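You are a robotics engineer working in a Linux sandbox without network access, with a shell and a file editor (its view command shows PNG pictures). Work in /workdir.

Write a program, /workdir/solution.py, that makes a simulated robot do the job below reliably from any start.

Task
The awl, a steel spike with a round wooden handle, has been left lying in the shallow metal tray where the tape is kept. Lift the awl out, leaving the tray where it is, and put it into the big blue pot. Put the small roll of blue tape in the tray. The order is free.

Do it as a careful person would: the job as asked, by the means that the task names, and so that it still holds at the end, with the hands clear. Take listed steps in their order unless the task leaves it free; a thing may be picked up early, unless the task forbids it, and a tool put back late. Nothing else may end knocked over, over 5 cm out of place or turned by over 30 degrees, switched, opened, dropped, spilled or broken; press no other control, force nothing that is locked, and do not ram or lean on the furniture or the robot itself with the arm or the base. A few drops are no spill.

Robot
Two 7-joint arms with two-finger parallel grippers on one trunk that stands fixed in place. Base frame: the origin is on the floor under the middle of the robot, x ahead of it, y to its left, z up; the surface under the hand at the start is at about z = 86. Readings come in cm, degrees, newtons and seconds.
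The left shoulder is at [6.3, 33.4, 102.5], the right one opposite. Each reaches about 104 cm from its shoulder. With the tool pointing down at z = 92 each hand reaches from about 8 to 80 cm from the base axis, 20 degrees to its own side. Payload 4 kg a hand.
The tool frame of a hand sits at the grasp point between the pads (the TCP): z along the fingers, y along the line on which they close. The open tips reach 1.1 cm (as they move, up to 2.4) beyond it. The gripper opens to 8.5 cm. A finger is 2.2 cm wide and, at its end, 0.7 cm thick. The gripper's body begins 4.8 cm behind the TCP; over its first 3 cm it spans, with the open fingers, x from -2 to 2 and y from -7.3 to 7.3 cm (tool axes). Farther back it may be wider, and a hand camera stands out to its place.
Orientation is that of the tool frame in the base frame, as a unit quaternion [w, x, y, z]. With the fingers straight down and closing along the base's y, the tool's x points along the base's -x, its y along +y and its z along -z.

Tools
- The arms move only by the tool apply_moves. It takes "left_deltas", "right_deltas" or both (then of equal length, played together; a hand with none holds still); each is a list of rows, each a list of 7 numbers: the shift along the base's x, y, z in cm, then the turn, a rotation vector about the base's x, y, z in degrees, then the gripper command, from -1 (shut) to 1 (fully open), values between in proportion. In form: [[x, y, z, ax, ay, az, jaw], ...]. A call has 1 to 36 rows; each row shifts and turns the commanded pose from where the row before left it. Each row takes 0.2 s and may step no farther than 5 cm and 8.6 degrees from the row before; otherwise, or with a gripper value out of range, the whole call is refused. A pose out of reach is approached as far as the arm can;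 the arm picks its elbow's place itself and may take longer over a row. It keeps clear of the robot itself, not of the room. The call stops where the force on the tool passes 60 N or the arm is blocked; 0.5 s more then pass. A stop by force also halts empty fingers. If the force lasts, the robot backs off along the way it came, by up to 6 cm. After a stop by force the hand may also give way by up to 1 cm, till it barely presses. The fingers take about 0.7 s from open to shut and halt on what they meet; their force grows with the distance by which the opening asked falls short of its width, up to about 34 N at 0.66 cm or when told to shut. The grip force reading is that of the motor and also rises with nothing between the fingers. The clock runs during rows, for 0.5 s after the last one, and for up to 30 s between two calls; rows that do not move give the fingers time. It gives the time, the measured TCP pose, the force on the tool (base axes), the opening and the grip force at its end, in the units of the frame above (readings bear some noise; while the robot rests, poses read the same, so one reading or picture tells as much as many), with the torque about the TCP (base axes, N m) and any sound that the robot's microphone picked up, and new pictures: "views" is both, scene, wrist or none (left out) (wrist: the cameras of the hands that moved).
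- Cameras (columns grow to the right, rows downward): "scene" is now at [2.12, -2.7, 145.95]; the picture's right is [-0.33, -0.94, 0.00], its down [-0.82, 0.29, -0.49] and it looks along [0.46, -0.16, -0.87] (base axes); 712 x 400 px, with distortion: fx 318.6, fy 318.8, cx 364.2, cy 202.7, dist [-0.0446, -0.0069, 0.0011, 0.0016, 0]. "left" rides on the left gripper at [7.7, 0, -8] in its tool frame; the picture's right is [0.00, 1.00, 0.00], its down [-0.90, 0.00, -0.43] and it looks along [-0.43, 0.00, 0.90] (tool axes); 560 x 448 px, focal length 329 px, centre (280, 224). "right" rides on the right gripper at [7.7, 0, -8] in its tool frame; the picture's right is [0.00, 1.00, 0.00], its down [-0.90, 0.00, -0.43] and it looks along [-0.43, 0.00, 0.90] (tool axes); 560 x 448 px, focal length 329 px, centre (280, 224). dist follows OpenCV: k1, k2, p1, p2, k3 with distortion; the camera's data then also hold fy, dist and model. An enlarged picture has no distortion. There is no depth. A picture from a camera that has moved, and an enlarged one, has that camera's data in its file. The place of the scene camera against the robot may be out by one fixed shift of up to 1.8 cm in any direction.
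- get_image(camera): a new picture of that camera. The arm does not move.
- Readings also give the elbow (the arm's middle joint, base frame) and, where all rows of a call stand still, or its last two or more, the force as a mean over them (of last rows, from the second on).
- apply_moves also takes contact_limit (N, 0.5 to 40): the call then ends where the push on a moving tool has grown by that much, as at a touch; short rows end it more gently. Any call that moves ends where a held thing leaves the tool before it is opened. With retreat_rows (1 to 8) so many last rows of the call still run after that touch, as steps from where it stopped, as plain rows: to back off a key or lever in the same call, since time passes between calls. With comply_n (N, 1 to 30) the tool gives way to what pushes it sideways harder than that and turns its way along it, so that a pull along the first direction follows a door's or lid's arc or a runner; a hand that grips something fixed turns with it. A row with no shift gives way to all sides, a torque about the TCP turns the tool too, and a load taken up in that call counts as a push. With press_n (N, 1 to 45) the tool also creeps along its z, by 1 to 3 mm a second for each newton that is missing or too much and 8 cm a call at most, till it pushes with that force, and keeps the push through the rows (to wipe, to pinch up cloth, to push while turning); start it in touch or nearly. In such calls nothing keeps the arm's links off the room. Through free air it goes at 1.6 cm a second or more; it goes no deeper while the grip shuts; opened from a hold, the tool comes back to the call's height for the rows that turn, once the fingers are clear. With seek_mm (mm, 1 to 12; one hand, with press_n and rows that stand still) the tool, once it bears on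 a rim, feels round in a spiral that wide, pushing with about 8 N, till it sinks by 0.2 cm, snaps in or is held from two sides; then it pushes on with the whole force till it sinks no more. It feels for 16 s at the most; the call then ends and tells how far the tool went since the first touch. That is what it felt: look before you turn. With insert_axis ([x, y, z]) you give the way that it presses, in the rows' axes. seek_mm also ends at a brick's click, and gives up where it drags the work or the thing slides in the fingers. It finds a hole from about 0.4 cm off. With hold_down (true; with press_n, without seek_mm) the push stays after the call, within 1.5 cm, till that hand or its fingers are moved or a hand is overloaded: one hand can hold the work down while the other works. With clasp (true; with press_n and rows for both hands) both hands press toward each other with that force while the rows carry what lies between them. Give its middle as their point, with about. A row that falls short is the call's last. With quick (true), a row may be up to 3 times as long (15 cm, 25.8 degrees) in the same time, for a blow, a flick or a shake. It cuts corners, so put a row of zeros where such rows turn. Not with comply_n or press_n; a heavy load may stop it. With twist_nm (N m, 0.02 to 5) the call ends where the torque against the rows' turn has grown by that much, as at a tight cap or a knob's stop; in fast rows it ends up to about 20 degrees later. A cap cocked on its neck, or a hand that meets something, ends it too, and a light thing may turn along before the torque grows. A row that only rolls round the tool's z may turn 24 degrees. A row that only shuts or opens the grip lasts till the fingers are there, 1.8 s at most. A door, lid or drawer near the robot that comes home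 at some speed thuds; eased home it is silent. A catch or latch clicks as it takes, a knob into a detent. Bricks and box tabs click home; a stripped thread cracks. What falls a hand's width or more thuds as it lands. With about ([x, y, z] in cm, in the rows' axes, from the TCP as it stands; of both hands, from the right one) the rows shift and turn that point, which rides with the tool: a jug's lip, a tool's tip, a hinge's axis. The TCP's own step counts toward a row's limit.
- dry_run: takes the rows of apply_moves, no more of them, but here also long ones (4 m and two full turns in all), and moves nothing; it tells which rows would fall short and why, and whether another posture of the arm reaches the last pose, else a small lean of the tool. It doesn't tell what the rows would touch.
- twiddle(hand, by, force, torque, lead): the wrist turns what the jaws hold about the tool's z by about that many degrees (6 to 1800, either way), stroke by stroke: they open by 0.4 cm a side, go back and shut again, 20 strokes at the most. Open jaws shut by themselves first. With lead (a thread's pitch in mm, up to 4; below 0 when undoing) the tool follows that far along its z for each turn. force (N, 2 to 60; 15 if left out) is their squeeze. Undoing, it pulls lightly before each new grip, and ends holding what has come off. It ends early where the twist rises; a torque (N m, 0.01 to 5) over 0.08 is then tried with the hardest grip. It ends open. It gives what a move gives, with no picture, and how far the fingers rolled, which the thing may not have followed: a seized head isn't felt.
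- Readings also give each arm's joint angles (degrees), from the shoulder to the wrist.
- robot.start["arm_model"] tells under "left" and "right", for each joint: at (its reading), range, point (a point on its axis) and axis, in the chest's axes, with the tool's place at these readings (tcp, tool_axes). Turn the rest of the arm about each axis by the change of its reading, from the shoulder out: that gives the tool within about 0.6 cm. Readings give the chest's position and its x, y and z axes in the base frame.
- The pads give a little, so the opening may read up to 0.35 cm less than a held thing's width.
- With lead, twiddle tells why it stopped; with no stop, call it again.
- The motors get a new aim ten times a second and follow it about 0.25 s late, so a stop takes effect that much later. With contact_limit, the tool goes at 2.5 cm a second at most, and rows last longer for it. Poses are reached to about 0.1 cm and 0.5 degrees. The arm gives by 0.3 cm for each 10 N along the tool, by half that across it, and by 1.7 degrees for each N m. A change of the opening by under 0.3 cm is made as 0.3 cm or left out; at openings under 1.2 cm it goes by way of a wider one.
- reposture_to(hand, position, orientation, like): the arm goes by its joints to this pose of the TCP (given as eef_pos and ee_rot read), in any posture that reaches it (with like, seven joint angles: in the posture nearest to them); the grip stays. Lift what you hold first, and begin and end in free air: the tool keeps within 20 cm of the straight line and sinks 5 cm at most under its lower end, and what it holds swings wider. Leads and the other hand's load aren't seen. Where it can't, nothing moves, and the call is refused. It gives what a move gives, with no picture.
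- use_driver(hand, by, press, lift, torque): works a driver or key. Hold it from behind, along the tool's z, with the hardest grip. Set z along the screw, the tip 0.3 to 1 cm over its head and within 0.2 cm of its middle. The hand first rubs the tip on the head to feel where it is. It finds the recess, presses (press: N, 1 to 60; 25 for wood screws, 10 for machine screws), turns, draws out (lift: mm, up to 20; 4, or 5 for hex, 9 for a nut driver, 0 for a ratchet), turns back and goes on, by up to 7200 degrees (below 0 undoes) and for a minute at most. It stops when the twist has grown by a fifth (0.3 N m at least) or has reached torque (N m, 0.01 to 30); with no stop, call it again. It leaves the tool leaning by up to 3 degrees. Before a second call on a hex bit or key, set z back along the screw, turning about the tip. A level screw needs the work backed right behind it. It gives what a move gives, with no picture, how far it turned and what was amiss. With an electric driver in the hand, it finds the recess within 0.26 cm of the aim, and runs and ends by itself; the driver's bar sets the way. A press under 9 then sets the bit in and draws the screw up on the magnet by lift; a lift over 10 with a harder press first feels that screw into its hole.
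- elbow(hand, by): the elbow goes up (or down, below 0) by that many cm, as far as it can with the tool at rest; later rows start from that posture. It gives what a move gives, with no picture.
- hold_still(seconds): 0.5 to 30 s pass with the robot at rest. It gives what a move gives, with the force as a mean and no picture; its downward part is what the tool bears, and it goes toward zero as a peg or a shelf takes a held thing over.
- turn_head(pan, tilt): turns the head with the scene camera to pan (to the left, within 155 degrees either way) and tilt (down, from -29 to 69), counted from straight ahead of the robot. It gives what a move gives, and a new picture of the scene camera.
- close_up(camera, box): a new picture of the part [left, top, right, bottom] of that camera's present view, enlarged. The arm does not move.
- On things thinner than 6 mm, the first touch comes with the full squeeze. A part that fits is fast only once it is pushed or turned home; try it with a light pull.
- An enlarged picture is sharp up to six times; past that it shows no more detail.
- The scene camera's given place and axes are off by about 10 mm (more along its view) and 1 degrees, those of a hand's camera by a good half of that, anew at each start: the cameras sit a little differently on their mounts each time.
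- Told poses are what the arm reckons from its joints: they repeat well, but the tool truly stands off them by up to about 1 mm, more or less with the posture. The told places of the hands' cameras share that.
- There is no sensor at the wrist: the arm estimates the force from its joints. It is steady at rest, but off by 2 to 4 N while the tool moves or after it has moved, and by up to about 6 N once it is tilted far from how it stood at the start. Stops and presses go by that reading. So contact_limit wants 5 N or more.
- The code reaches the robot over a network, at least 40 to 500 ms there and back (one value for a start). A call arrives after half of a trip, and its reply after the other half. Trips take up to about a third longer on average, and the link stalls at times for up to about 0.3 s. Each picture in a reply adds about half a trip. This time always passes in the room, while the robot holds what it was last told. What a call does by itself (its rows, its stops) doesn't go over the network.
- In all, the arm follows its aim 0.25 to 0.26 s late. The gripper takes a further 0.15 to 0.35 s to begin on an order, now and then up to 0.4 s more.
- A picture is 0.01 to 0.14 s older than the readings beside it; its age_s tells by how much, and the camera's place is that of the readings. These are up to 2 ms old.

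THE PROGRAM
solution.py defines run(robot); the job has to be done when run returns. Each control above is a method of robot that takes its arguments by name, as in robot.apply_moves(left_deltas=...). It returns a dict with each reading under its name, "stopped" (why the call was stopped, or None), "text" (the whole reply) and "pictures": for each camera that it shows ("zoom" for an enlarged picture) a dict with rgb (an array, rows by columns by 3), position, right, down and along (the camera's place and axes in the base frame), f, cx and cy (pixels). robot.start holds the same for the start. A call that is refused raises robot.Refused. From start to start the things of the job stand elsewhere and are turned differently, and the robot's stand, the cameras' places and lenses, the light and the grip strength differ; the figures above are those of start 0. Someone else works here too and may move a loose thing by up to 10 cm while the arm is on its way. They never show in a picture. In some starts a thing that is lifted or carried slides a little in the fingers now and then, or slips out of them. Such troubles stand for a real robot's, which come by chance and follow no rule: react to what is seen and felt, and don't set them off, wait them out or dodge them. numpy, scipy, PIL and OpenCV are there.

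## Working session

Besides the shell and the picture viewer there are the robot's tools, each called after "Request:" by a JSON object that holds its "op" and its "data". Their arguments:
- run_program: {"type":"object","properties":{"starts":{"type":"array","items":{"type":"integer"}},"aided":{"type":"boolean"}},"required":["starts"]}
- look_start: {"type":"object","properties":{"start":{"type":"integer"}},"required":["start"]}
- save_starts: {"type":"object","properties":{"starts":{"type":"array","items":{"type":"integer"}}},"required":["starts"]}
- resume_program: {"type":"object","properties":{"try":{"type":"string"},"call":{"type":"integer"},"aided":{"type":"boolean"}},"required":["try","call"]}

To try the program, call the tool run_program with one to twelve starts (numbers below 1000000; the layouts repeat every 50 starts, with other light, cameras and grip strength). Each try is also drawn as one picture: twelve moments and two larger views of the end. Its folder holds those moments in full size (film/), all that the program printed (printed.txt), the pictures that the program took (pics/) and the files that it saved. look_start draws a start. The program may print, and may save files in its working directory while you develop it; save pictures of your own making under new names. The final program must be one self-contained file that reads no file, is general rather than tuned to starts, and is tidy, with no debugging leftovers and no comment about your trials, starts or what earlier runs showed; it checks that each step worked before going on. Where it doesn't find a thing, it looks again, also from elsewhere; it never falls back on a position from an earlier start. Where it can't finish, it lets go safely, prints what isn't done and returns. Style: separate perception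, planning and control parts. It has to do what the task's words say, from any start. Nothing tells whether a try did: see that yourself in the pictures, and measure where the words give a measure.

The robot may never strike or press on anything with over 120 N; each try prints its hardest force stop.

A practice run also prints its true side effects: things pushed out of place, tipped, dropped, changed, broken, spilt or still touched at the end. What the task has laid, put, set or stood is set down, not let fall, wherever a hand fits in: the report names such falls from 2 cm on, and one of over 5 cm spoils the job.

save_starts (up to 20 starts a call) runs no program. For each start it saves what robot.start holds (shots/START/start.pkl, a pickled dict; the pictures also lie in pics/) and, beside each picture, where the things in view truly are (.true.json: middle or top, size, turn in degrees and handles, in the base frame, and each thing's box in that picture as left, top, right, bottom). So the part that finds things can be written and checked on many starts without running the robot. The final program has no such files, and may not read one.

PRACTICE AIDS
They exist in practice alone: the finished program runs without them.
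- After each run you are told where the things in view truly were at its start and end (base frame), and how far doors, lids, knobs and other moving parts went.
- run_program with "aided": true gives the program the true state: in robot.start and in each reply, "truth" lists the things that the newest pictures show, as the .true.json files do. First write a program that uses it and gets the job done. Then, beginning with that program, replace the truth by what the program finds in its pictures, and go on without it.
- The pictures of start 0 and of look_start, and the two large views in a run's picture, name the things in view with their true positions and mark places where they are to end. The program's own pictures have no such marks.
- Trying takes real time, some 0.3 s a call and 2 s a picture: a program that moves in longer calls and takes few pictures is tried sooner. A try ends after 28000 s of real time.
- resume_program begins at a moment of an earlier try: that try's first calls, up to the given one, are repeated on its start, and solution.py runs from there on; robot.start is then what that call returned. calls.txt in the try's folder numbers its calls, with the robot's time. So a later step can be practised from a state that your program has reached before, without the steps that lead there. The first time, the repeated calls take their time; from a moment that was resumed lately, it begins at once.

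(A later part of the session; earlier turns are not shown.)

Request:
{"op": "run_program", "data": {"starts": [111,112,113,114,115,116,117,118,119,120,121,122], "aided": true}}

```text
start 111: the program ran to its end; ended at 106 s after 78 calls; force stops 0; side effects: none; picture: runs/016_start111/film.png
truly, at the start (base frame, cm): awl middle [34.6, -3.0, 88.1], turned -91.0 degrees; slop pot middle [34.1, -46.5, 91.0], turned 34.0 degrees; insulating tape middle [38.6, 29.1, 86.9], turned -12.0 degrees; scrap tray top [34.0, 0.0, 86.4], turned -90.0 degrees; scrap tray middle [34.0, 0.0, 87.1], turned -90.0 degrees; wire brush middle [49.6, -7.0, 87.8], turned -87.0 degrees; sponge middle [65.0, 14.0, 87.6]; blue mop brush middle [66.4, -4.0, 86.8], turned -86.0 degrees; mixing cup middle [57.0, -41.0, 89.0], turned -90.0 degrees; middle bench drawer middle [40.1, -6.0, 73.9], slid to 0.0 (shut 0.0, open 33.0); craft mat middle [78.8, 0.4, 86.1], turned -90.0 degrees; green paint brush middle [79.0, -3.1, 86.6], turned -126.0 degrees
truly, at the end (base frame, cm): awl middle [34.1, -46.3, 91.2], turned -122.0 degrees; slop pot middle [34.1, -46.5, 91.0], turned 34.0 degrees; insulating tape middle [34.0, 0.0, 87.3], turned -13.0 degrees; scrap tray top [34.0, 0.0, 86.4], turned -90.0 degrees; foam offcut middle [46.0, 56.0, 86.5], turned -90.0 degrees; foam offcut middle [50.0, 51.9, 86.5], turned -90.0 degrees; mixing cup middle [57.0, -41.0, 89.0], turned -90.0 degrees; stirring stick middle [54.0, -51.0, 86.1], turned -15.0 degrees; foam offcut middle [50.0, 60.0, 86.5], turned -90.0 degrees; water jug middle [57.0, -67.0, 93.2], turned 10.0 degrees; sand pot middle [61.5, 37.5, 89.0], turned -90.0 degrees; left bench drawer middle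 [40.1, 42.7, 73.9], slid to 0.0 (shut 0.0, open 33.0); right bench drawer middle [40.1, -54.7, 73.9], slid to 0.0 (shut 0.0, open 33.0)
truly, parts that move: middle bench drawer slides from 0 (shut) to 330 (open) mm: 0 at the start, 0 to 0 on the way, 0 at the end; left bench drawer slides from 0 (shut) to 330 (open) mm: 0 at the start, 0 to 0 on the way, 0 at the end; right bench drawer slides from 0 (shut) to 330 (open) mm: 0 at the start, 0 to 0 on the way, 0 at the end
Done: the awl is in the pot and the tape lies in the tray.

start 112: the program ran to its end; ended at 120 s after 78 calls; force stops 0; side effects: none; picture: runs/016_start112/film.png
truly, at the start (base frame, cm): awl middle [39.6, 2.0, 88.1], turned -91.0 degrees; slop pot middle [48.2, -27.0, 91.0], turned -128.0 degrees; insulating tape middle [28.4, 19.0, 86.9], turned -160.0 degrees; scrap tray top [39.0, 5.0, 86.4], turned -90.0 degrees; scrap tray middle [39.0, 5.0, 87.1], turned -90.0 degrees; wire brush middle [54.6, -2.0, 87.8], turned -87.0 degrees; mixing cup middle [62.0, -36.0, 89.0], turned -90.0 degrees; stirring stick middle [59.0, -46.0, 86.1], turned -15.0 degrees; middle bench drawer middle [45.1, -1.0, 73.9], slid to 0.0 (shut 0.0, open 33.0); sponge middle [70.0, 19.0, 87.6]
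truly, at the end (base frame, cm): awl middle [48.2, -26.9, 91.2], turned -91.0 degrees; slop pot middle [48.2, -27.0, 91.0], turned -128.0 degrees; insulating tape middle [39.0, 5.1, 87.3], turned -175.0 degrees; scrap tray top [39.0, 5.0, 86.4], turned -90.0 degrees; foam offcut middle [51.0, 61.0, 86.5], turned -90.0 degrees; foam offcut middle [55.0, 56.9, 86.5], turned -90.0 degrees; stirring stick middle [59.0, -46.0, 86.1], turned -15.0 degrees; mixing cup middle [62.0, -36.0, 89.0], turned -90.0 degrees; water jug middle [62.0, -62.0, 93.2], turned 10.0 degrees; foam offcut middle [55.0, 65.0, 86.5], turned -90.0 degrees; left bench drawer middle [45.1, 47.7, 73.9], slid to 0.0 (shut 0.0, open 33.0); right bench drawer middle [45.1, -49.7, 73.9], slid to 0.0 (shut 0.0, open 33.0); sand pot middle [66.5, 42.5, 89.0], turned -90.0 degrees
truly, parts that move: middle bench drawer slides from 0 (shut) to 330 (open) mm: 0 at the start, 0 to 0 on the way, 0 at the end; left bench drawer slides from 0 (shut) to 330 (open) mm: 0 at the start, 0 to 0 on the way, 0 at the end; right bench drawer slides from 0 (shut) to 330 (open) mm: 0 at the start, 0 to 0 on the way, 0 at the end
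Done: the awl is in the pot and the tape lies in the tray.

start 113: the program ran to its end; ended at 108 s after 87 calls; force stops 0; side effects: none; picture: runs/016_start113/film.png
truly, at the start (base frame, cm): awl middle [39.6, 2.0, 88.1], turned -91.0 degrees; slop pot middle [34.0, -36.0, 91.0], turned -71.0 degrees; insulating tape middle [37.9, 21.1, 86.9], turned 150.0 degrees; scrap tray top [39.0, 5.0, 86.4], turned -90.0 degrees; scrap tray middle [39.0, 5.0, 87.1], turned -90.0 degrees; wire brush middle [54.6, -2.0, 87.8], turned -87.0 degrees
truly, at the end (base frame, cm): awl middle [34.1, -35.9, 91.2], turned -89.0 degrees; slop pot middle [34.0, -36.0, 91.0], turned -71.0 degrees; insulating tape middle [38.9, 4.9, 87.3], turned 149.0 degrees; scrap tray top [39.0, 5.0, 86.4], turned -90.0 degrees; foam offcut middle [51.0, 61.0, 86.5], turned -90.0 degrees; foam offcut middle [55.0, 56.9, 86.5], turned -90.0 degrees; stirring stick middle [59.0, -46.0, 86.1], turned -15.0 degrees; mixing cup middle [62.0, -36.0, 89.0], turned -90.0 degrees; water jug middle [62.0, -62.0, 93.2], turned 10.0 degrees; foam offcut middle [55.0, 65.0, 86.5], turned -90.0 degrees; left bench drawer middle [45.1, 47.7, 73.9], slid to 0.0 (shut 0.0, open 33.0); right bench drawer middle [45.1, -49.7, 73.9], slid to 0.0 (shut 0.0, open 33.0); sand pot middle [66.5, 42.5, 89.0], turned -90.0 degrees
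truly, parts that move: left bench drawer slides from 0 (shut) to 330 (open) mm: 0 at the start, 0 to 0 on the way, 0 at the end; right bench drawer slides from 0 (shut) to 330 (open) mm: 0 at the start, 0 to 0 on the way, 0 at the end; middle bench drawer slides from 0 (shut) to 330 (open) mm: 0 at the start, 0 to 0 on the way, 0 at the end
Done: the awl is in the pot and the tape lies in the tray.

start 114: the program ran to its end; ended at 111 s after 78 calls; force stops 0; side effects: none; picture: runs/016_start114/film.png
truly, at the start (base frame, cm): awl middle [44.6, 2.0, 88.1], turned -91.0 degrees; slop pot middle [53.7, -35.2, 91.0], turned -76.0 degrees; insulating tape middle [36.7, 19.3, 86.9], turned 125.0 degrees; scrap tray top [44.0, 5.0, 86.4], turned -90.0 degrees; scrap tray middle [44.0, 5.0, 87.1], turned -90.0 degrees; wire brush middle [59.6, -2.0, 87.8], turned -87.0 degrees; mixing cup middle [67.0, -36.0, 89.0], turned -90.0 degrees; middle bench drawer middle [50.1, -1.0, 73.9], slid to 0.0 (shut 0.0, open 33.0)
truly, at the end (base frame, cm): awl middle [53.6, -35.2, 91.2], turned -89.0 degrees; slop pot middle [53.7, -35.3, 91.0], turned -78.0 degrees; insulating tape middle [44.0, 4.9, 87.3], turned 126.0 degrees; scrap tray top [44.0, 5.0, 86.4], turned -90.0 degrees; foam offcut middle [56.0, 61.0, 86.5], turned -90.0 degrees; foam offcut middle [60.0, 56.9, 86.5], turned -90.0 degrees
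truly, parts that move: middle bench drawer slides from 0 (shut) to 330 (open) mm: 0 at the start, 0 to 0 on the way, 0 at the end; left bench drawer slides from 0 (shut) to 330 (open) mm: 0 at the start, 0 to 0 on the way, 0 at the end; right bench drawer slides from 0 (shut) to 330 (open) mm: 0 at the start, 0 to 0 on the way, 0 at the end
Done: the awl is in the pot and the tape lies in the tray.

start 115: the program ran to its end; ended at 120 s after 78 calls; force stops 0; side effects: none; picture: runs/016_start115/film.png
truly, at the start (base frame, cm): awl middle [39.6, 7.0, 88.1], turned -91.0 degrees; slop pot middle [30.5, -35.0, 91.0], turned -172.0 degrees; insulating tape middle [50.5, 22.1, 86.9], turned -106.0 degrees; scrap tray top [39.0, 10.0, 86.4], turned -90.0 degrees; scrap tray middle [39.0, 10.0, 87.1], turned -90.0 degrees; wire brush middle [54.6, 3.0, 87.8], turned -87.0 degrees; mixing cup middle [62.0, -31.0, 89.0], turned -90.0 degrees
truly, at the end (base frame, cm): awl middle [30.5, -34.9, 91.1], turned -95.0 degrees; slop pot middle [30.5, -35.1, 91.0], turned -172.0 degrees; insulating tape middle [39.0, 10.0, 87.3], turned -121.0 degrees; scrap tray top [39.0, 10.0, 86.4], turned -90.0 degrees; water jug middle [62.0, -57.0, 93.2], turned 10.0 degrees; stirring stick middle [59.0, -41.0, 86.1], turned -15.0 degrees; foam offcut middle [51.0, 66.0, 86.5], turned -90.0 degrees; foam offcut middle [55.0, 61.9, 86.5], turned -90.0 degrees; right bench drawer middle [45.1, -44.7, 73.9], slid to 0.0 (shut 0.0, open 33.0); mixing cup middle [62.0, -31.0, 89.0], turned -90.0 degrees; left bench drawer middle [45.1, 52.7, 73.9], slid to 0.0 (shut 0.0, open 33.0); scrap tray middle [39.0, 10.0, 87.1], turned -90.0 degrees; sand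 pot middle [66.5, 47.5, 89.0], turned -90.0 degrees
truly, parts that move: middle bench drawer slides from 0 (shut) to 330 (open) mm: 0 at the start, 0 to 0 on the way, 0 at the end; left bench drawer slides from 0 (shut) to 330 (open) mm: 0 at the start, 0 to 0 on the way, 0 at the end; right bench drawer slides from 0 (shut) to 330 (open) mm: 0 at the start, 0 to 0 on the way, 0 at the end
Done: the awl is in the pot and the tape lies in the tray.

start 116: the program ran to its end; ended at 126 s after 78 calls; force stops 0; side effects: none; picture: runs/016_start116/film.png
truly, at the start (base frame, cm): awl middle [44.6, 2.0, 88.1], turned -91.0 degrees; slop pot middle [51.8, -35.0, 91.0], turned 129.0 degrees; insulating tape middle [58.3, 34.1, 86.9], turned -95.0 degrees; scrap tray top [44.0, 5.0, 86.4], turned -90.0 degrees; scrap tray middle [44.0, 5.0, 87.1], turned -90.0 degrees; wire brush middle [59.6, -2.0, 87.8], turned -87.0 degrees
truly, at the end (base frame, cm): awl middle [51.9, -35.1, 91.2], turned -88.0 degrees; slop pot middle [51.8, -35.2, 91.0], turned 129.0 degrees; insulating tape middle [44.1, 5.3, 87.3], turned -109.0 degrees; scrap tray top [44.0, 5.0, 86.4], turned -90.0 degrees; foam offcut middle [56.0, 61.0, 86.5], turned -90.0 degrees; foam offcut middle [60.0, 56.9, 86.5], turned -90.0 degrees; stirring stick middle [64.0, -46.0, 86.1], turned -15.0 degrees
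truly, parts that move: left bench drawer slides from 0 (shut) to 330 (open) mm: 0 at the start, 0 to 0 on the way, 0 at the end; right bench drawer slides from 0 (shut) to 330 (open) mm: 0 at the start, 0 to 0 on the way, 0 at the end; middle bench drawer slides from 0 (shut) to 330 (open) mm: 0 at the start, 0 to 0 on the way, 0 at the end
Done: the awl is in the pot and the tape lies in the tray.

start 117: the program ran to its end; ended at 119 s after 78 calls; force stops 0; side effects: none; picture: runs/016_start117/film.png
truly, at the start (base frame, cm): awl middle [34.6, 2.0, 88.1], turned -91.0 degrees; slop pot middle [32.8, -35.5, 91.0], turned -89.0 degrees; insulating tape middle [26.4, 36.0, 86.9], turned 64.0 degrees; scrap tray top [34.0, 5.0, 86.4], turned -90.0 degrees; scrap tray middle [34.0, 5.0, 87.1], turned -90.0 degrees; mixing cup middle [57.0, -36.0, 89.0], turned -90.0 degrees; wire brush middle [49.6, -2.0, 87.8], turned -87.0 degrees; stirring stick middle [54.0, -46.0, 86.1], turned -15.0 degrees; sponge middle [65.0, 19.0, 87.6]; wash pot middle [70.0, -35.0, 88.3], turned -90.0 degrees; middle bench drawer middle [40.1, -1.0, 73.9], slid to 0.0 (shut 0.0, open 33.0); blue mop brush middle [66.4, 1.0, 86.8], turned -86.0 degrees
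truly, at the end (base frame, cm): awl middle [32.8, -35.5, 91.1], turned -89.0 degrees; slop pot middle [32.8, -35.6, 91.0], turned -89.0 degrees; insulating tape middle [33.9, 5.0, 87.3], turned 94.0 degrees; scrap tray top [34.0, 5.0, 86.4], turned -90.0 degrees; foam offcut middle [46.0, 61.0, 86.5], turned -90.0 degrees; foam offcut middle [50.0, 56.9, 86.5], turned -90.0 degrees; stirring stick middle [54.0, -46.0, 86.1], turned -15.0 degrees; mixing cup middle [57.0, -36.0, 89.0], turned -90.0 degrees; water jug middle [57.0, -62.0, 93.2], turned 10.0 degrees; foam offcut middle [50.0, 65.0, 86.5], turned -90.0 degrees; sand pot middle [61.5, 42.5, 89.0], turned -90.0 degrees; left bench drawer middle [40.1, 47.7, 73.9], slid to 0.0 (shut 0.0, open 33.0); right bench drawer middle [40.1, -49.7, 73.9], slid to 0.0 (shut 0.0, open 33.0)
truly, parts that move: middle bench drawer slides from 0 (shut) to 330 (open) mm: 0 at the start, 0 to 0 on the way, 0 at the end; left bench drawer slides from 0 (shut) to 330 (open) mm: 0 at the start, 0 to 0 on the way, 0 at the end; right bench drawer slides from 0 (shut) to 330 (open) mm: 0 at the start, 0 to 0 on the way, 0 at the end
Done: the awl is in the pot and the tape lies in the tray.

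start 118: the program ran to its end; ended at 162 s after 130 calls; force stops 0; side effects: none; picture: runs/016_start118/film.png
truly, at the start (base frame, cm): awl middle [34.6, 7.0, 88.1], turned -91.0 degrees; slop pot middle [36.0, -9.3, 91.0], turned -90.0 degrees; insulating tape middle [26.4, 40.2, 86.9], turned 55.0 degrees; scrap tray top [34.0, 10.0, 86.4], turned -90.0 degrees; wire brush middle [49.6, 3.0, 87.8], turned -87.0 degrees; scrap tray middle [34.0, 10.0, 87.1], turned -90.0 degrees; sponge middle [65.0, 24.0, 87.6]; blue mop brush middle [66.4, 6.0, 86.8], turned -86.0 degrees; mixing cup middle [57.0, -31.0, 89.0], turned -90.0 degrees; middle bench drawer middle [40.1, 4.0, 73.9], slid to 0.0 (shut 0.0, open 33.0); sand pot middle [61.5, 47.5, 89.0], turned -90.0 degrees
truly, at the end (base frame, cm): awl middle [36.2, -9.1, 91.2], turned -67.0 degrees; slop pot middle [35.9, -9.3, 91.0], turned -89.0 degrees; insulating tape middle [34.0, 10.0, 87.3], turned 81.0 degrees; scrap tray top [34.0, 10.0, 86.4], turned -90.0 degrees; water jug middle [57.0, -57.0, 93.2], turned 10.0 degrees; stirring stick middle [54.0, -41.0, 86.1], turned -15.0 degrees; foam offcut middle [50.0, 61.9, 86.5], turned -90.0 degrees; foam offcut middle [46.0, 66.0, 86.5], turned -90.0 degrees; mixing cup middle [57.0, -31.0, 89.0], turned -90.0 degrees; sand pot middle [61.5, 47.5, 89.0], turned -90.0 degrees; right bench drawer middle [40.1, -44.7, 73.9], slid to 0.0 (shut 0.0, open 33.0); left bench drawer middle [40.1, 52.7, 73.9], slid to 0.0 (shut 0.0, open 33.0); foam offcut middle [50.0, 70.0, 86.5], turned -90.0 degrees; scrap tray middle [34.0, 10.0, 87.1], turned -90.0 degrees
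truly, parts that move: middle bench drawer slides from 0 (shut) to 330 (open) mm: 0 at the start, 0 to 0 on the way, 0 at the end; left bench drawer slides from 0 (shut) to 330 (open) mm: 0 at the start, 0 to 0 on the way, 0 at the end; right bench drawer slides from 0 (shut) to 330 (open) mm: 0 at the start, 0 to 0 on the way, 0 at the end
Trying again: the pot went out of sight.
Done: the awl is in the pot and the tape lies in the tray.

start 119: the program ran to its end; ended at 119 s after 87 calls; force stops 0; side effects: none; picture: runs/016_start119/film.png
truly, at the start (base frame, cm): awl middle [39.6, 2.0, 88.1], turned -91.0 degrees; slop pot middle [32.6, -17.2, 91.0], turned -55.0 degrees; insulating tape middle [33.3, 22.1, 86.9], turned 87.0 degrees; scrap tray top [39.0, 5.0, 86.4], turned -90.0 degrees; scrap tray middle [39.0, 5.0, 87.1], turned -90.0 degrees; wire brush middle [54.6, -2.0, 87.8], turned -87.0 degrees; sponge middle [70.0, 19.0, 87.6]; sand pot middle [66.5, 42.5, 89.0], turned -90.0 degrees; middle bench drawer middle [45.1, -1.0, 73.9], slid to 0.0 (shut 0.0, open 33.0); mixing cup middle [62.0, -36.0, 89.0], turned -90.0 degrees
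truly, at the end (base frame, cm): awl middle [32.5, -17.1, 91.2], turned -76.0 degrees; slop pot middle [32.6, -17.2, 91.0], turned -55.0 degrees; insulating tape middle [38.9, 4.9, 87.3], turned 73.0 degrees; scrap tray top [39.0, 5.0, 86.4], turned -90.0 degrees; foam offcut middle [51.0, 61.0, 86.5], turned -90.0 degrees; foam offcut middle [55.0, 56.9, 86.5], turned -90.0 degrees; stirring stick middle [59.0, -46.0, 86.1], turned -15.0 degrees; mixing cup middle [62.0, -36.0, 89.0], turned -90.0 degrees; water jug middle [62.0, -62.0, 93.2], turned 10.0 degrees; foam offcut middle [55.0, 65.0, 86.5], turned -90.0 degrees; left bench drawer middle [45.1, 47.7, 73.9], slid to 0.0 (shut 0.0, open 33.0); right bench drawer middle [45.1, -49.7, 73.9], slid to 0.0 (shut 0.0, open 33.0); sand pot middle [66.5, 42.5, 89.0], turned -90.0 degrees
truly, parts that move: middle bench drawer slides from 0 (shut) to 330 (open) mm: 0 at the start, 0 to 0 on the way, 0 at the end; left bench drawer slides from 0 (shut) to 330 (open) mm: 0 at the start, 0 to 0 on the way, 0 at the end; right bench drawer slides from 0 (shut) to 330 (open) mm: 0 at the start, 0 to 0 on the way, 0 at the end
Done: the awl is in the pot and the tape lies in the tray.

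start 120: the program ran to its end; ended at 131 s after 106 calls; force stops 0; side effects: none; picture: runs/016_start120/film.png
truly, at the start (base frame, cm): awl middle [34.6, 2.0, 88.1], turned -91.0 degrees; slop pot middle [34.2, -18.9, 91.0], turned -90.0 degrees; insulating tape middle [28.8, 24.6, 86.9], turned -147.0 degrees; scrap tray top [34.0, 5.0, 86.4], turned -90.0 degrees; scrap tray middle [34.0, 5.0, 87.1], turned -90.0 degrees; wire brush middle [49.6, -2.0, 87.8], turned -87.0 degrees
truly, at the end (base frame, cm): awl middle [34.2, -18.8, 91.2], turned -74.0 degrees; slop pot middle [34.2, -18.9, 91.0], turned -90.0 degrees; insulating tape middle [34.1, 5.1, 87.3], turned -140.0 degrees; scrap tray top [34.0, 5.0, 86.4], turned -90.0 degrees; foam offcut middle [46.0, 61.0, 86.5], turned -90.0 degrees; foam offcut middle [50.0, 56.9, 86.5], turned -90.0 degrees; stirring stick middle [54.0, -46.0, 86.1], turned -15.0 degrees; mixing cup middle [57.0, -36.0, 89.0], turned -90.0 degrees; water jug middle [57.0, -62.0, 93.2], turned 10.0 degrees; foam offcut middle [50.0, 65.0, 86.5], turned -90.0 degrees; sand pot middle [61.5, 42.5, 89.0], turned -90.0 degrees; left bench drawer middle [40.1, 47.7, 73.9], slid to 0.0 (shut 0.0, open 33.0); right bench drawer middle [40.1, -49.7, 73.9], slid to 0.0 (shut 0.0, open 33.0)
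truly, parts that move: left bench drawer slides from 0 (shut) to 330 (open) mm: 0 at the start, 0 to 0 on the way, 0 at the end; middle bench drawer slides from 0 (shut) to 330 (open) mm: 0 at the start, 0 to 0 on the way, 0 at the end; right bench drawer slides from 0 (shut) to 330 (open) mm: 0 at the start, 0 to 0 on the way, 0 at the end
Trying again: the tape slipped out of the fingers.
Done: the awl is in the pot and the tape lies in the tray.

start 121: the program ran to its end; ended at 104 s after 78 calls; force stops 0; side effects: none; picture: runs/016_start121/film.png
truly, at the start (base frame, cm): awl middle [34.6, -3.0, 88.1], turned -91.0 degrees; slop pot middle [25.7, -30.9, 91.0], turned -147.0 degrees; insulating tape middle [30.0, 21.1, 86.9], turned -16.0 degrees; scrap tray top [34.0, 0.0, 86.4], turned -90.0 degrees; scrap tray middle [34.0, 0.0, 87.1], turned -90.0 degrees; wire brush middle [49.6, -7.0, 87.8], turned -87.0 degrees; sponge middle [65.0, 14.0, 87.6]; blue mop brush middle [66.4, -4.0, 86.8], turned -86.0 degrees; mixing cup middle [57.0, -41.0, 89.0], turned -90.0 degrees; middle bench drawer middle [40.1, -6.0, 73.9], slid to 0.0 (shut 0.0, open 33.0); craft mat middle [78.8, 0.4, 86.1], turned -90.0 degrees; green paint brush middle [79.0, -3.1, 86.6], turned -126.0 degrees
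truly, at the end (base frame, cm): awl middle [25.5, -31.0, 91.2], turned -72.0 degrees; slop pot middle [25.7, -31.0, 91.0], turned -147.0 degrees; insulating tape middle [33.9, 0.0, 87.3], turned 103.0 degrees; scrap tray top [34.0, 0.0, 86.4], turned -90.0 degrees; foam offcut middle [46.0, 56.0, 86.5], turned -90.0 degrees; foam offcut middle [50.0, 51.9, 86.5], turned -90.0 degrees; mixing cup middle [57.0, -41.0, 89.0], turned -90.0 degrees; foam offcut middle [50.0, 60.0, 86.5], turned -90.0 degrees; stirring stick middle [54.0, -51.0, 86.1], turned -15.0 degrees; water jug middle [57.0, -67.0, 93.2], turned 10.0 degrees; sand pot middle [61.5, 37.5, 89.0], turned -90.0 degrees; left bench drawer middle [40.1, 42.7, 73.9], slid to 0.0 (shut 0.0, open 33.0); right bench drawer middle [40.1, -54.7, 73.9], slid to 0.0 (shut 0.0, open 33.0)
truly, parts that move: middle bench drawer slides from 0 (shut) to 330 (open) mm: 0 at the start, 0 to 0 on the way, 0 at the end; left bench drawer slides from 0 (shut) to 330 (open) mm: 0 at the start, 0 to 0 on the way, 0 at the end; right bench drawer slides from 0 (shut) to 330 (open) mm: 0 at the start, 0 to 0 on the way, 0 at the end
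Done: the awl is in the pot and the tape lies in the tray.

start 122: the program ran to its end; ended at 114 s after 87 calls; force stops 0; side effects: none; picture: runs/016_start122/film.png
truly, at the start (base frame, cm): awl middle [44.6, -3.0, 88.1], turned -91.0 degrees; slop pot middle [48.8, -39.9, 91.0], turned -79.0 degrees; insulating tape middle [47.4, 18.2, 86.9], turned -121.0 degrees; scrap tray top [44.0, 0.0, 86.4], turned -90.0 degrees; scrap tray middle [44.0, 0.0, 87.1], turned -90.0 degrees; wire brush middle [59.6, -7.0, 87.8], turned -87.0 degrees; mixing cup middle [67.0, -41.0, 89.0], turned -90.0 degrees
truly, at the end (base frame, cm): awl middle [48.9, -39.8, 91.2], turned -89.0 degrees; slop pot middle [48.8, -40.0, 91.0], turned -80.0 degrees; insulating tape middle [44.4, 0.0, 87.3], turned -15.0 degrees; scrap tray top [44.4, 0.0, 86.4], turned -90.0 degrees; foam offcut middle [56.0, 56.0, 86.5], turned -90.0 degrees; foam offcut middle [60.0, 51.9, 86.5], turned -90.0 degrees; foam offcut middle [60.0, 60.0, 86.5], turned -90.0 degrees; stirring stick middle [64.0, -51.0, 86.1], turned -15.0 degrees; left bench drawer middle [50.1, 42.7, 73.9], slid to 0.0 (shut 0.0, open 33.0); mixing cup middle [67.0, -41.0, 89.0], turned -90.0 degrees
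truly, parts that move: left bench drawer slides from 0 (shut) to 330 (open) mm: 0 at the start, 0 to 0 on the way, 0 at the end; middle bench drawer slides from 0 (shut) to 330 (open) mm: 0 at the start, 0 to 0 on the way, 0 at the end; right bench drawer slides from 0 (shut) to 330 (open) mm: 0 at the start, 0 to 0 on the way, 0 at the end
Done: the awl is in the pot and the tape lies in the tray.
```

```bash
cd /workdir && python3 dev/sum.py 016 && python3 dev/show.py 016_start118 20 60 && cat runs/016_start118/printed.txt
```

```text
016_start111 78 z86.01 pot0.99 tray0.79 tape0.93 awl0.8 | 
016_start112 78 z86.04 pot0.91 tray0.75 tape0.97 awl0.94 | 70:STOP(lower) stopped in row 12 (left hand): the force on the to
016_start113 87 z86.01 pot0.92 tray0.79 tape0.96 awl0.91 | 
016_start114 78 z85.99 pot0.95 tray0.82 tape0.82 awl0.95 | 
016_start115 78 z86.01 pot0.93 tray0.8 tape0.84 awl0.95 | 70:STOP(lower) stopped in row 12 (left hand): the force on the to
016_start116 78 z86.11 pot0.87 tray0.71 tape0.83 awl0.93 | 70:STOP(lower) stopped in row 11 (left hand): the force on the to
016_start117 78 z86.01 pot0.98 tray0.84 tape0.95 awl0.92 | 
016_start118 130 z86.02 pot0.93 tray0.8 tape0.72 awl0.92 | 44:Trying again: the pot went out of sight.; 73:slid awl [0.14, -0.08, -0.79] [0.0, 35.0, 1.0]
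016_start119 87 z86.03 pot0.78 tray0.83 tape0.85 awl0.95 | 
016_start120 106 z85.98 pot0.87 tray0.76 tape0.92 awl0.96 | 65:STOP(set_down) stopped in row 7 (left hand): the held thing left ; 66:Trying again: the tape slipped out of the fingers.
016_start121 78 z86.03 pot0.93 tray0.81 tape0.95 awl0.93 | 70:STOP(lower) stopped in row 11 (left hand): the force on the to
016_start122 87 z85.91 pot0.9 tray0.79 tape0.88 awl0.95 | 
21 apply_mov take>hover>bring_up>park>travel>move t32.9 l [ 30.   44.1 114.1] w8.52 F[-2  0 -2] q[ 0 -8 21 96  3 91 70] 
23 apply_mov take>hover>bring_up>travel>move t37.4 r [ 34.7  11.3 103.1] w8.52 F[-2 -2 -1] q[ 46  33 -20  66  10  83  24] 
24 look scene [awl [34.6, 7.0, 88.1] -91.0 11] [pot [36.0, -9.3, 91.0] -90.0 0] [tape [26.4, 40.2, 86.9] 55.0 0] [tray [34.0, 10.0, 87.1] -90.0 0]
25 look right
       find awl 2 ([34.59, 11.1, 87.8], 'x', [-0.02, -0.99, 0.13], 's0.95 v1.00') 0.0s
       find tray 2 ([33.93, 9.97, 86.02], 'x', [0.0, 1.0, 0.0], 's0.86 v1.00') 0.0s
27 apply_mov take>hover>move t40.3 r [34.4 11.4 92.5] w3.64 F[-1 -2  1] q[ 53  44 -16  66  16  83  19] 
28 look scene
29 look right
       find awl 2 ([34.54, 11.13, 87.72], 'x', [-0.01, -0.99, 0.12], 's0.94 v1.00') 0.0s
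30 apply_mov take>grip>move t42.3 r [34.4 11.5 92. ] w3.64 F[-2 -1  0] q[ 53  45 -16  66  16  82  19] 
31 apply_mov take>grip>feel_towards t44.5 r [34.3 11.3 89. ] w3.64 F[-1 -2  2] q[ 53  46 -16  69  16  78  19] 
32 apply_mov take>grip>set_opening t46.1 r [34.3 11.3 89. ] w2.56 F[-1 -2  2] q[ 53  46 -16  69  16  78  19] 
33 apply_mov take>move t47.5 r [34.3 11.4 93.8] w2.56 F[-3 -2 -1] q[ 53  44 -16  65  16  85  20] 
35 apply_mov set_down>move t51.2 r [ 35.2  -6.6 109.4] w2.56 F[-1 -1 -2] q[-14  11 -25 105 -44  74 110] 
36 look scene [awl [35.5, -8.1, 105.1] -77.0 54]
37 look right
38 look scene [awl [35.5, -8.0, 105.1] -77.0 54]
       in hand awl ([35.41, -7.92, 105.29], 'shift', [0.03, -0.04, -0.08], 'turn', [0.0, 1.0, -1.0], 's0.92 v0.93')
       find pot 3 None 0.1s
39 look scene
40 look right
41 look scene
       in hand awl ([35.4, -7.91, 105.32], 'shift', [-0.03, -0.0, 0.02], 'turn', [0.0, 0.0, -0.0], 's0.93 v0.93')
       find pot 3 None 0.1s
42 look scene
43 look right
44 look scene
       in hand awl ([35.4, -7.91, 105.32], 'shift', [0.01, -0.0, -0.01], 'turn', [0.0, -0.0, 0.0], 's0.92 v0.93')
       find pot 3 None 0.1s
       PRINT Trying again: the pot went out of sight.
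45 apply_mov put_back>move t58.5 r [34.4 11.4 91.5] w2.56 F[-3 -2  0] q[ 52  45 -17  67  17  82  19] 
46 apply_mov put_back>feel_towards t60.5 r [34.3 11.3 89. ] w2.56 F[-2 -2  0] q[ 52  46 -17  69  17  78  18] 
47 apply_mov put_back>release>set_opening t62.1 r [34.3 11.3 89. ] w3.60 F[-1 -1  1] q[ 52  46 -17  70  17  78  18] 
48 apply_mov park>travel>rise>move t64.4 r [ 34.3  11.3 102.9] w3.60 F[-1 -1 -2] q[ 46  32 -21  68  11  82  24] 
50 apply_mov park>travel>move t68.8 r [ 30.1 -43.8 114.1] w8.52 F[-2  0 -1] q[-3 -8 18 96  2 92 71] 
51 look scene [awl [34.1, 6.7, 88.1] -92.0 11]
       find pot 1 ([35.97, -9.28, 86.02], 'x', [1.0, 0.0, 0.0], 's0.97 v1.00') 0.0s
       find tray 1 ([34.07, 10.08, 86.02], 'x', [-0.02, 1.0, 0.0], 's0.81 v1.00') 0.0s
       find tape 1 ([26.39, 40.22, 87.05], 'x', [0.0, 0.01, 1.0], 's1.00 v1.00') 0.1s
       find pot 1 ([35.97, -9.28, 86.02], 'x', [1.0, 0.0, 0.0], 's0.97 v1.00') 0.0s
53 apply_mov search_awl>look_down_at>bring_up>travel>move t73.2 l [ 34.4  10.8 109.1] w8.52 F[ 1 -2 -2] q[ 27   7 -13  90   1  83  49] 
54 look left
       find awl 1 ([34.31, 10.88, 87.87], 'x', [-0.04, -0.99, 0.1], 's0.92 v1.00') 1.5s
56 apply_mov take>hover>bring_up>park>travel>move t79.4 l [ 30.1  44.  114. ] w8.52 F[ 1  0 -1] q[-1 -8 20 96  3 91 71] 
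58 apply_mov take>hover>bring_up>travel>move t83.9 r [ 34.3  11.  103.1] w8.52 F[-2 -2 -1] q[ 46  32 -21  68  11  82  22] 
59 look scene
60 look right
       find awl 2 ([34.25, 10.82, 87.76], 'x', [-0.05, -0.99, 0.15], 's0.94 v1.00') 0.0s
       find tray 2 ([33.93, 9.94, 86.02], 'x', [-0.0, 1.0, 0.0], 's0.84 v1.00') 0.0s
Trying again: the pot went out of sight.
Done: the awl is in the pot and the tape lies in the tray.
```

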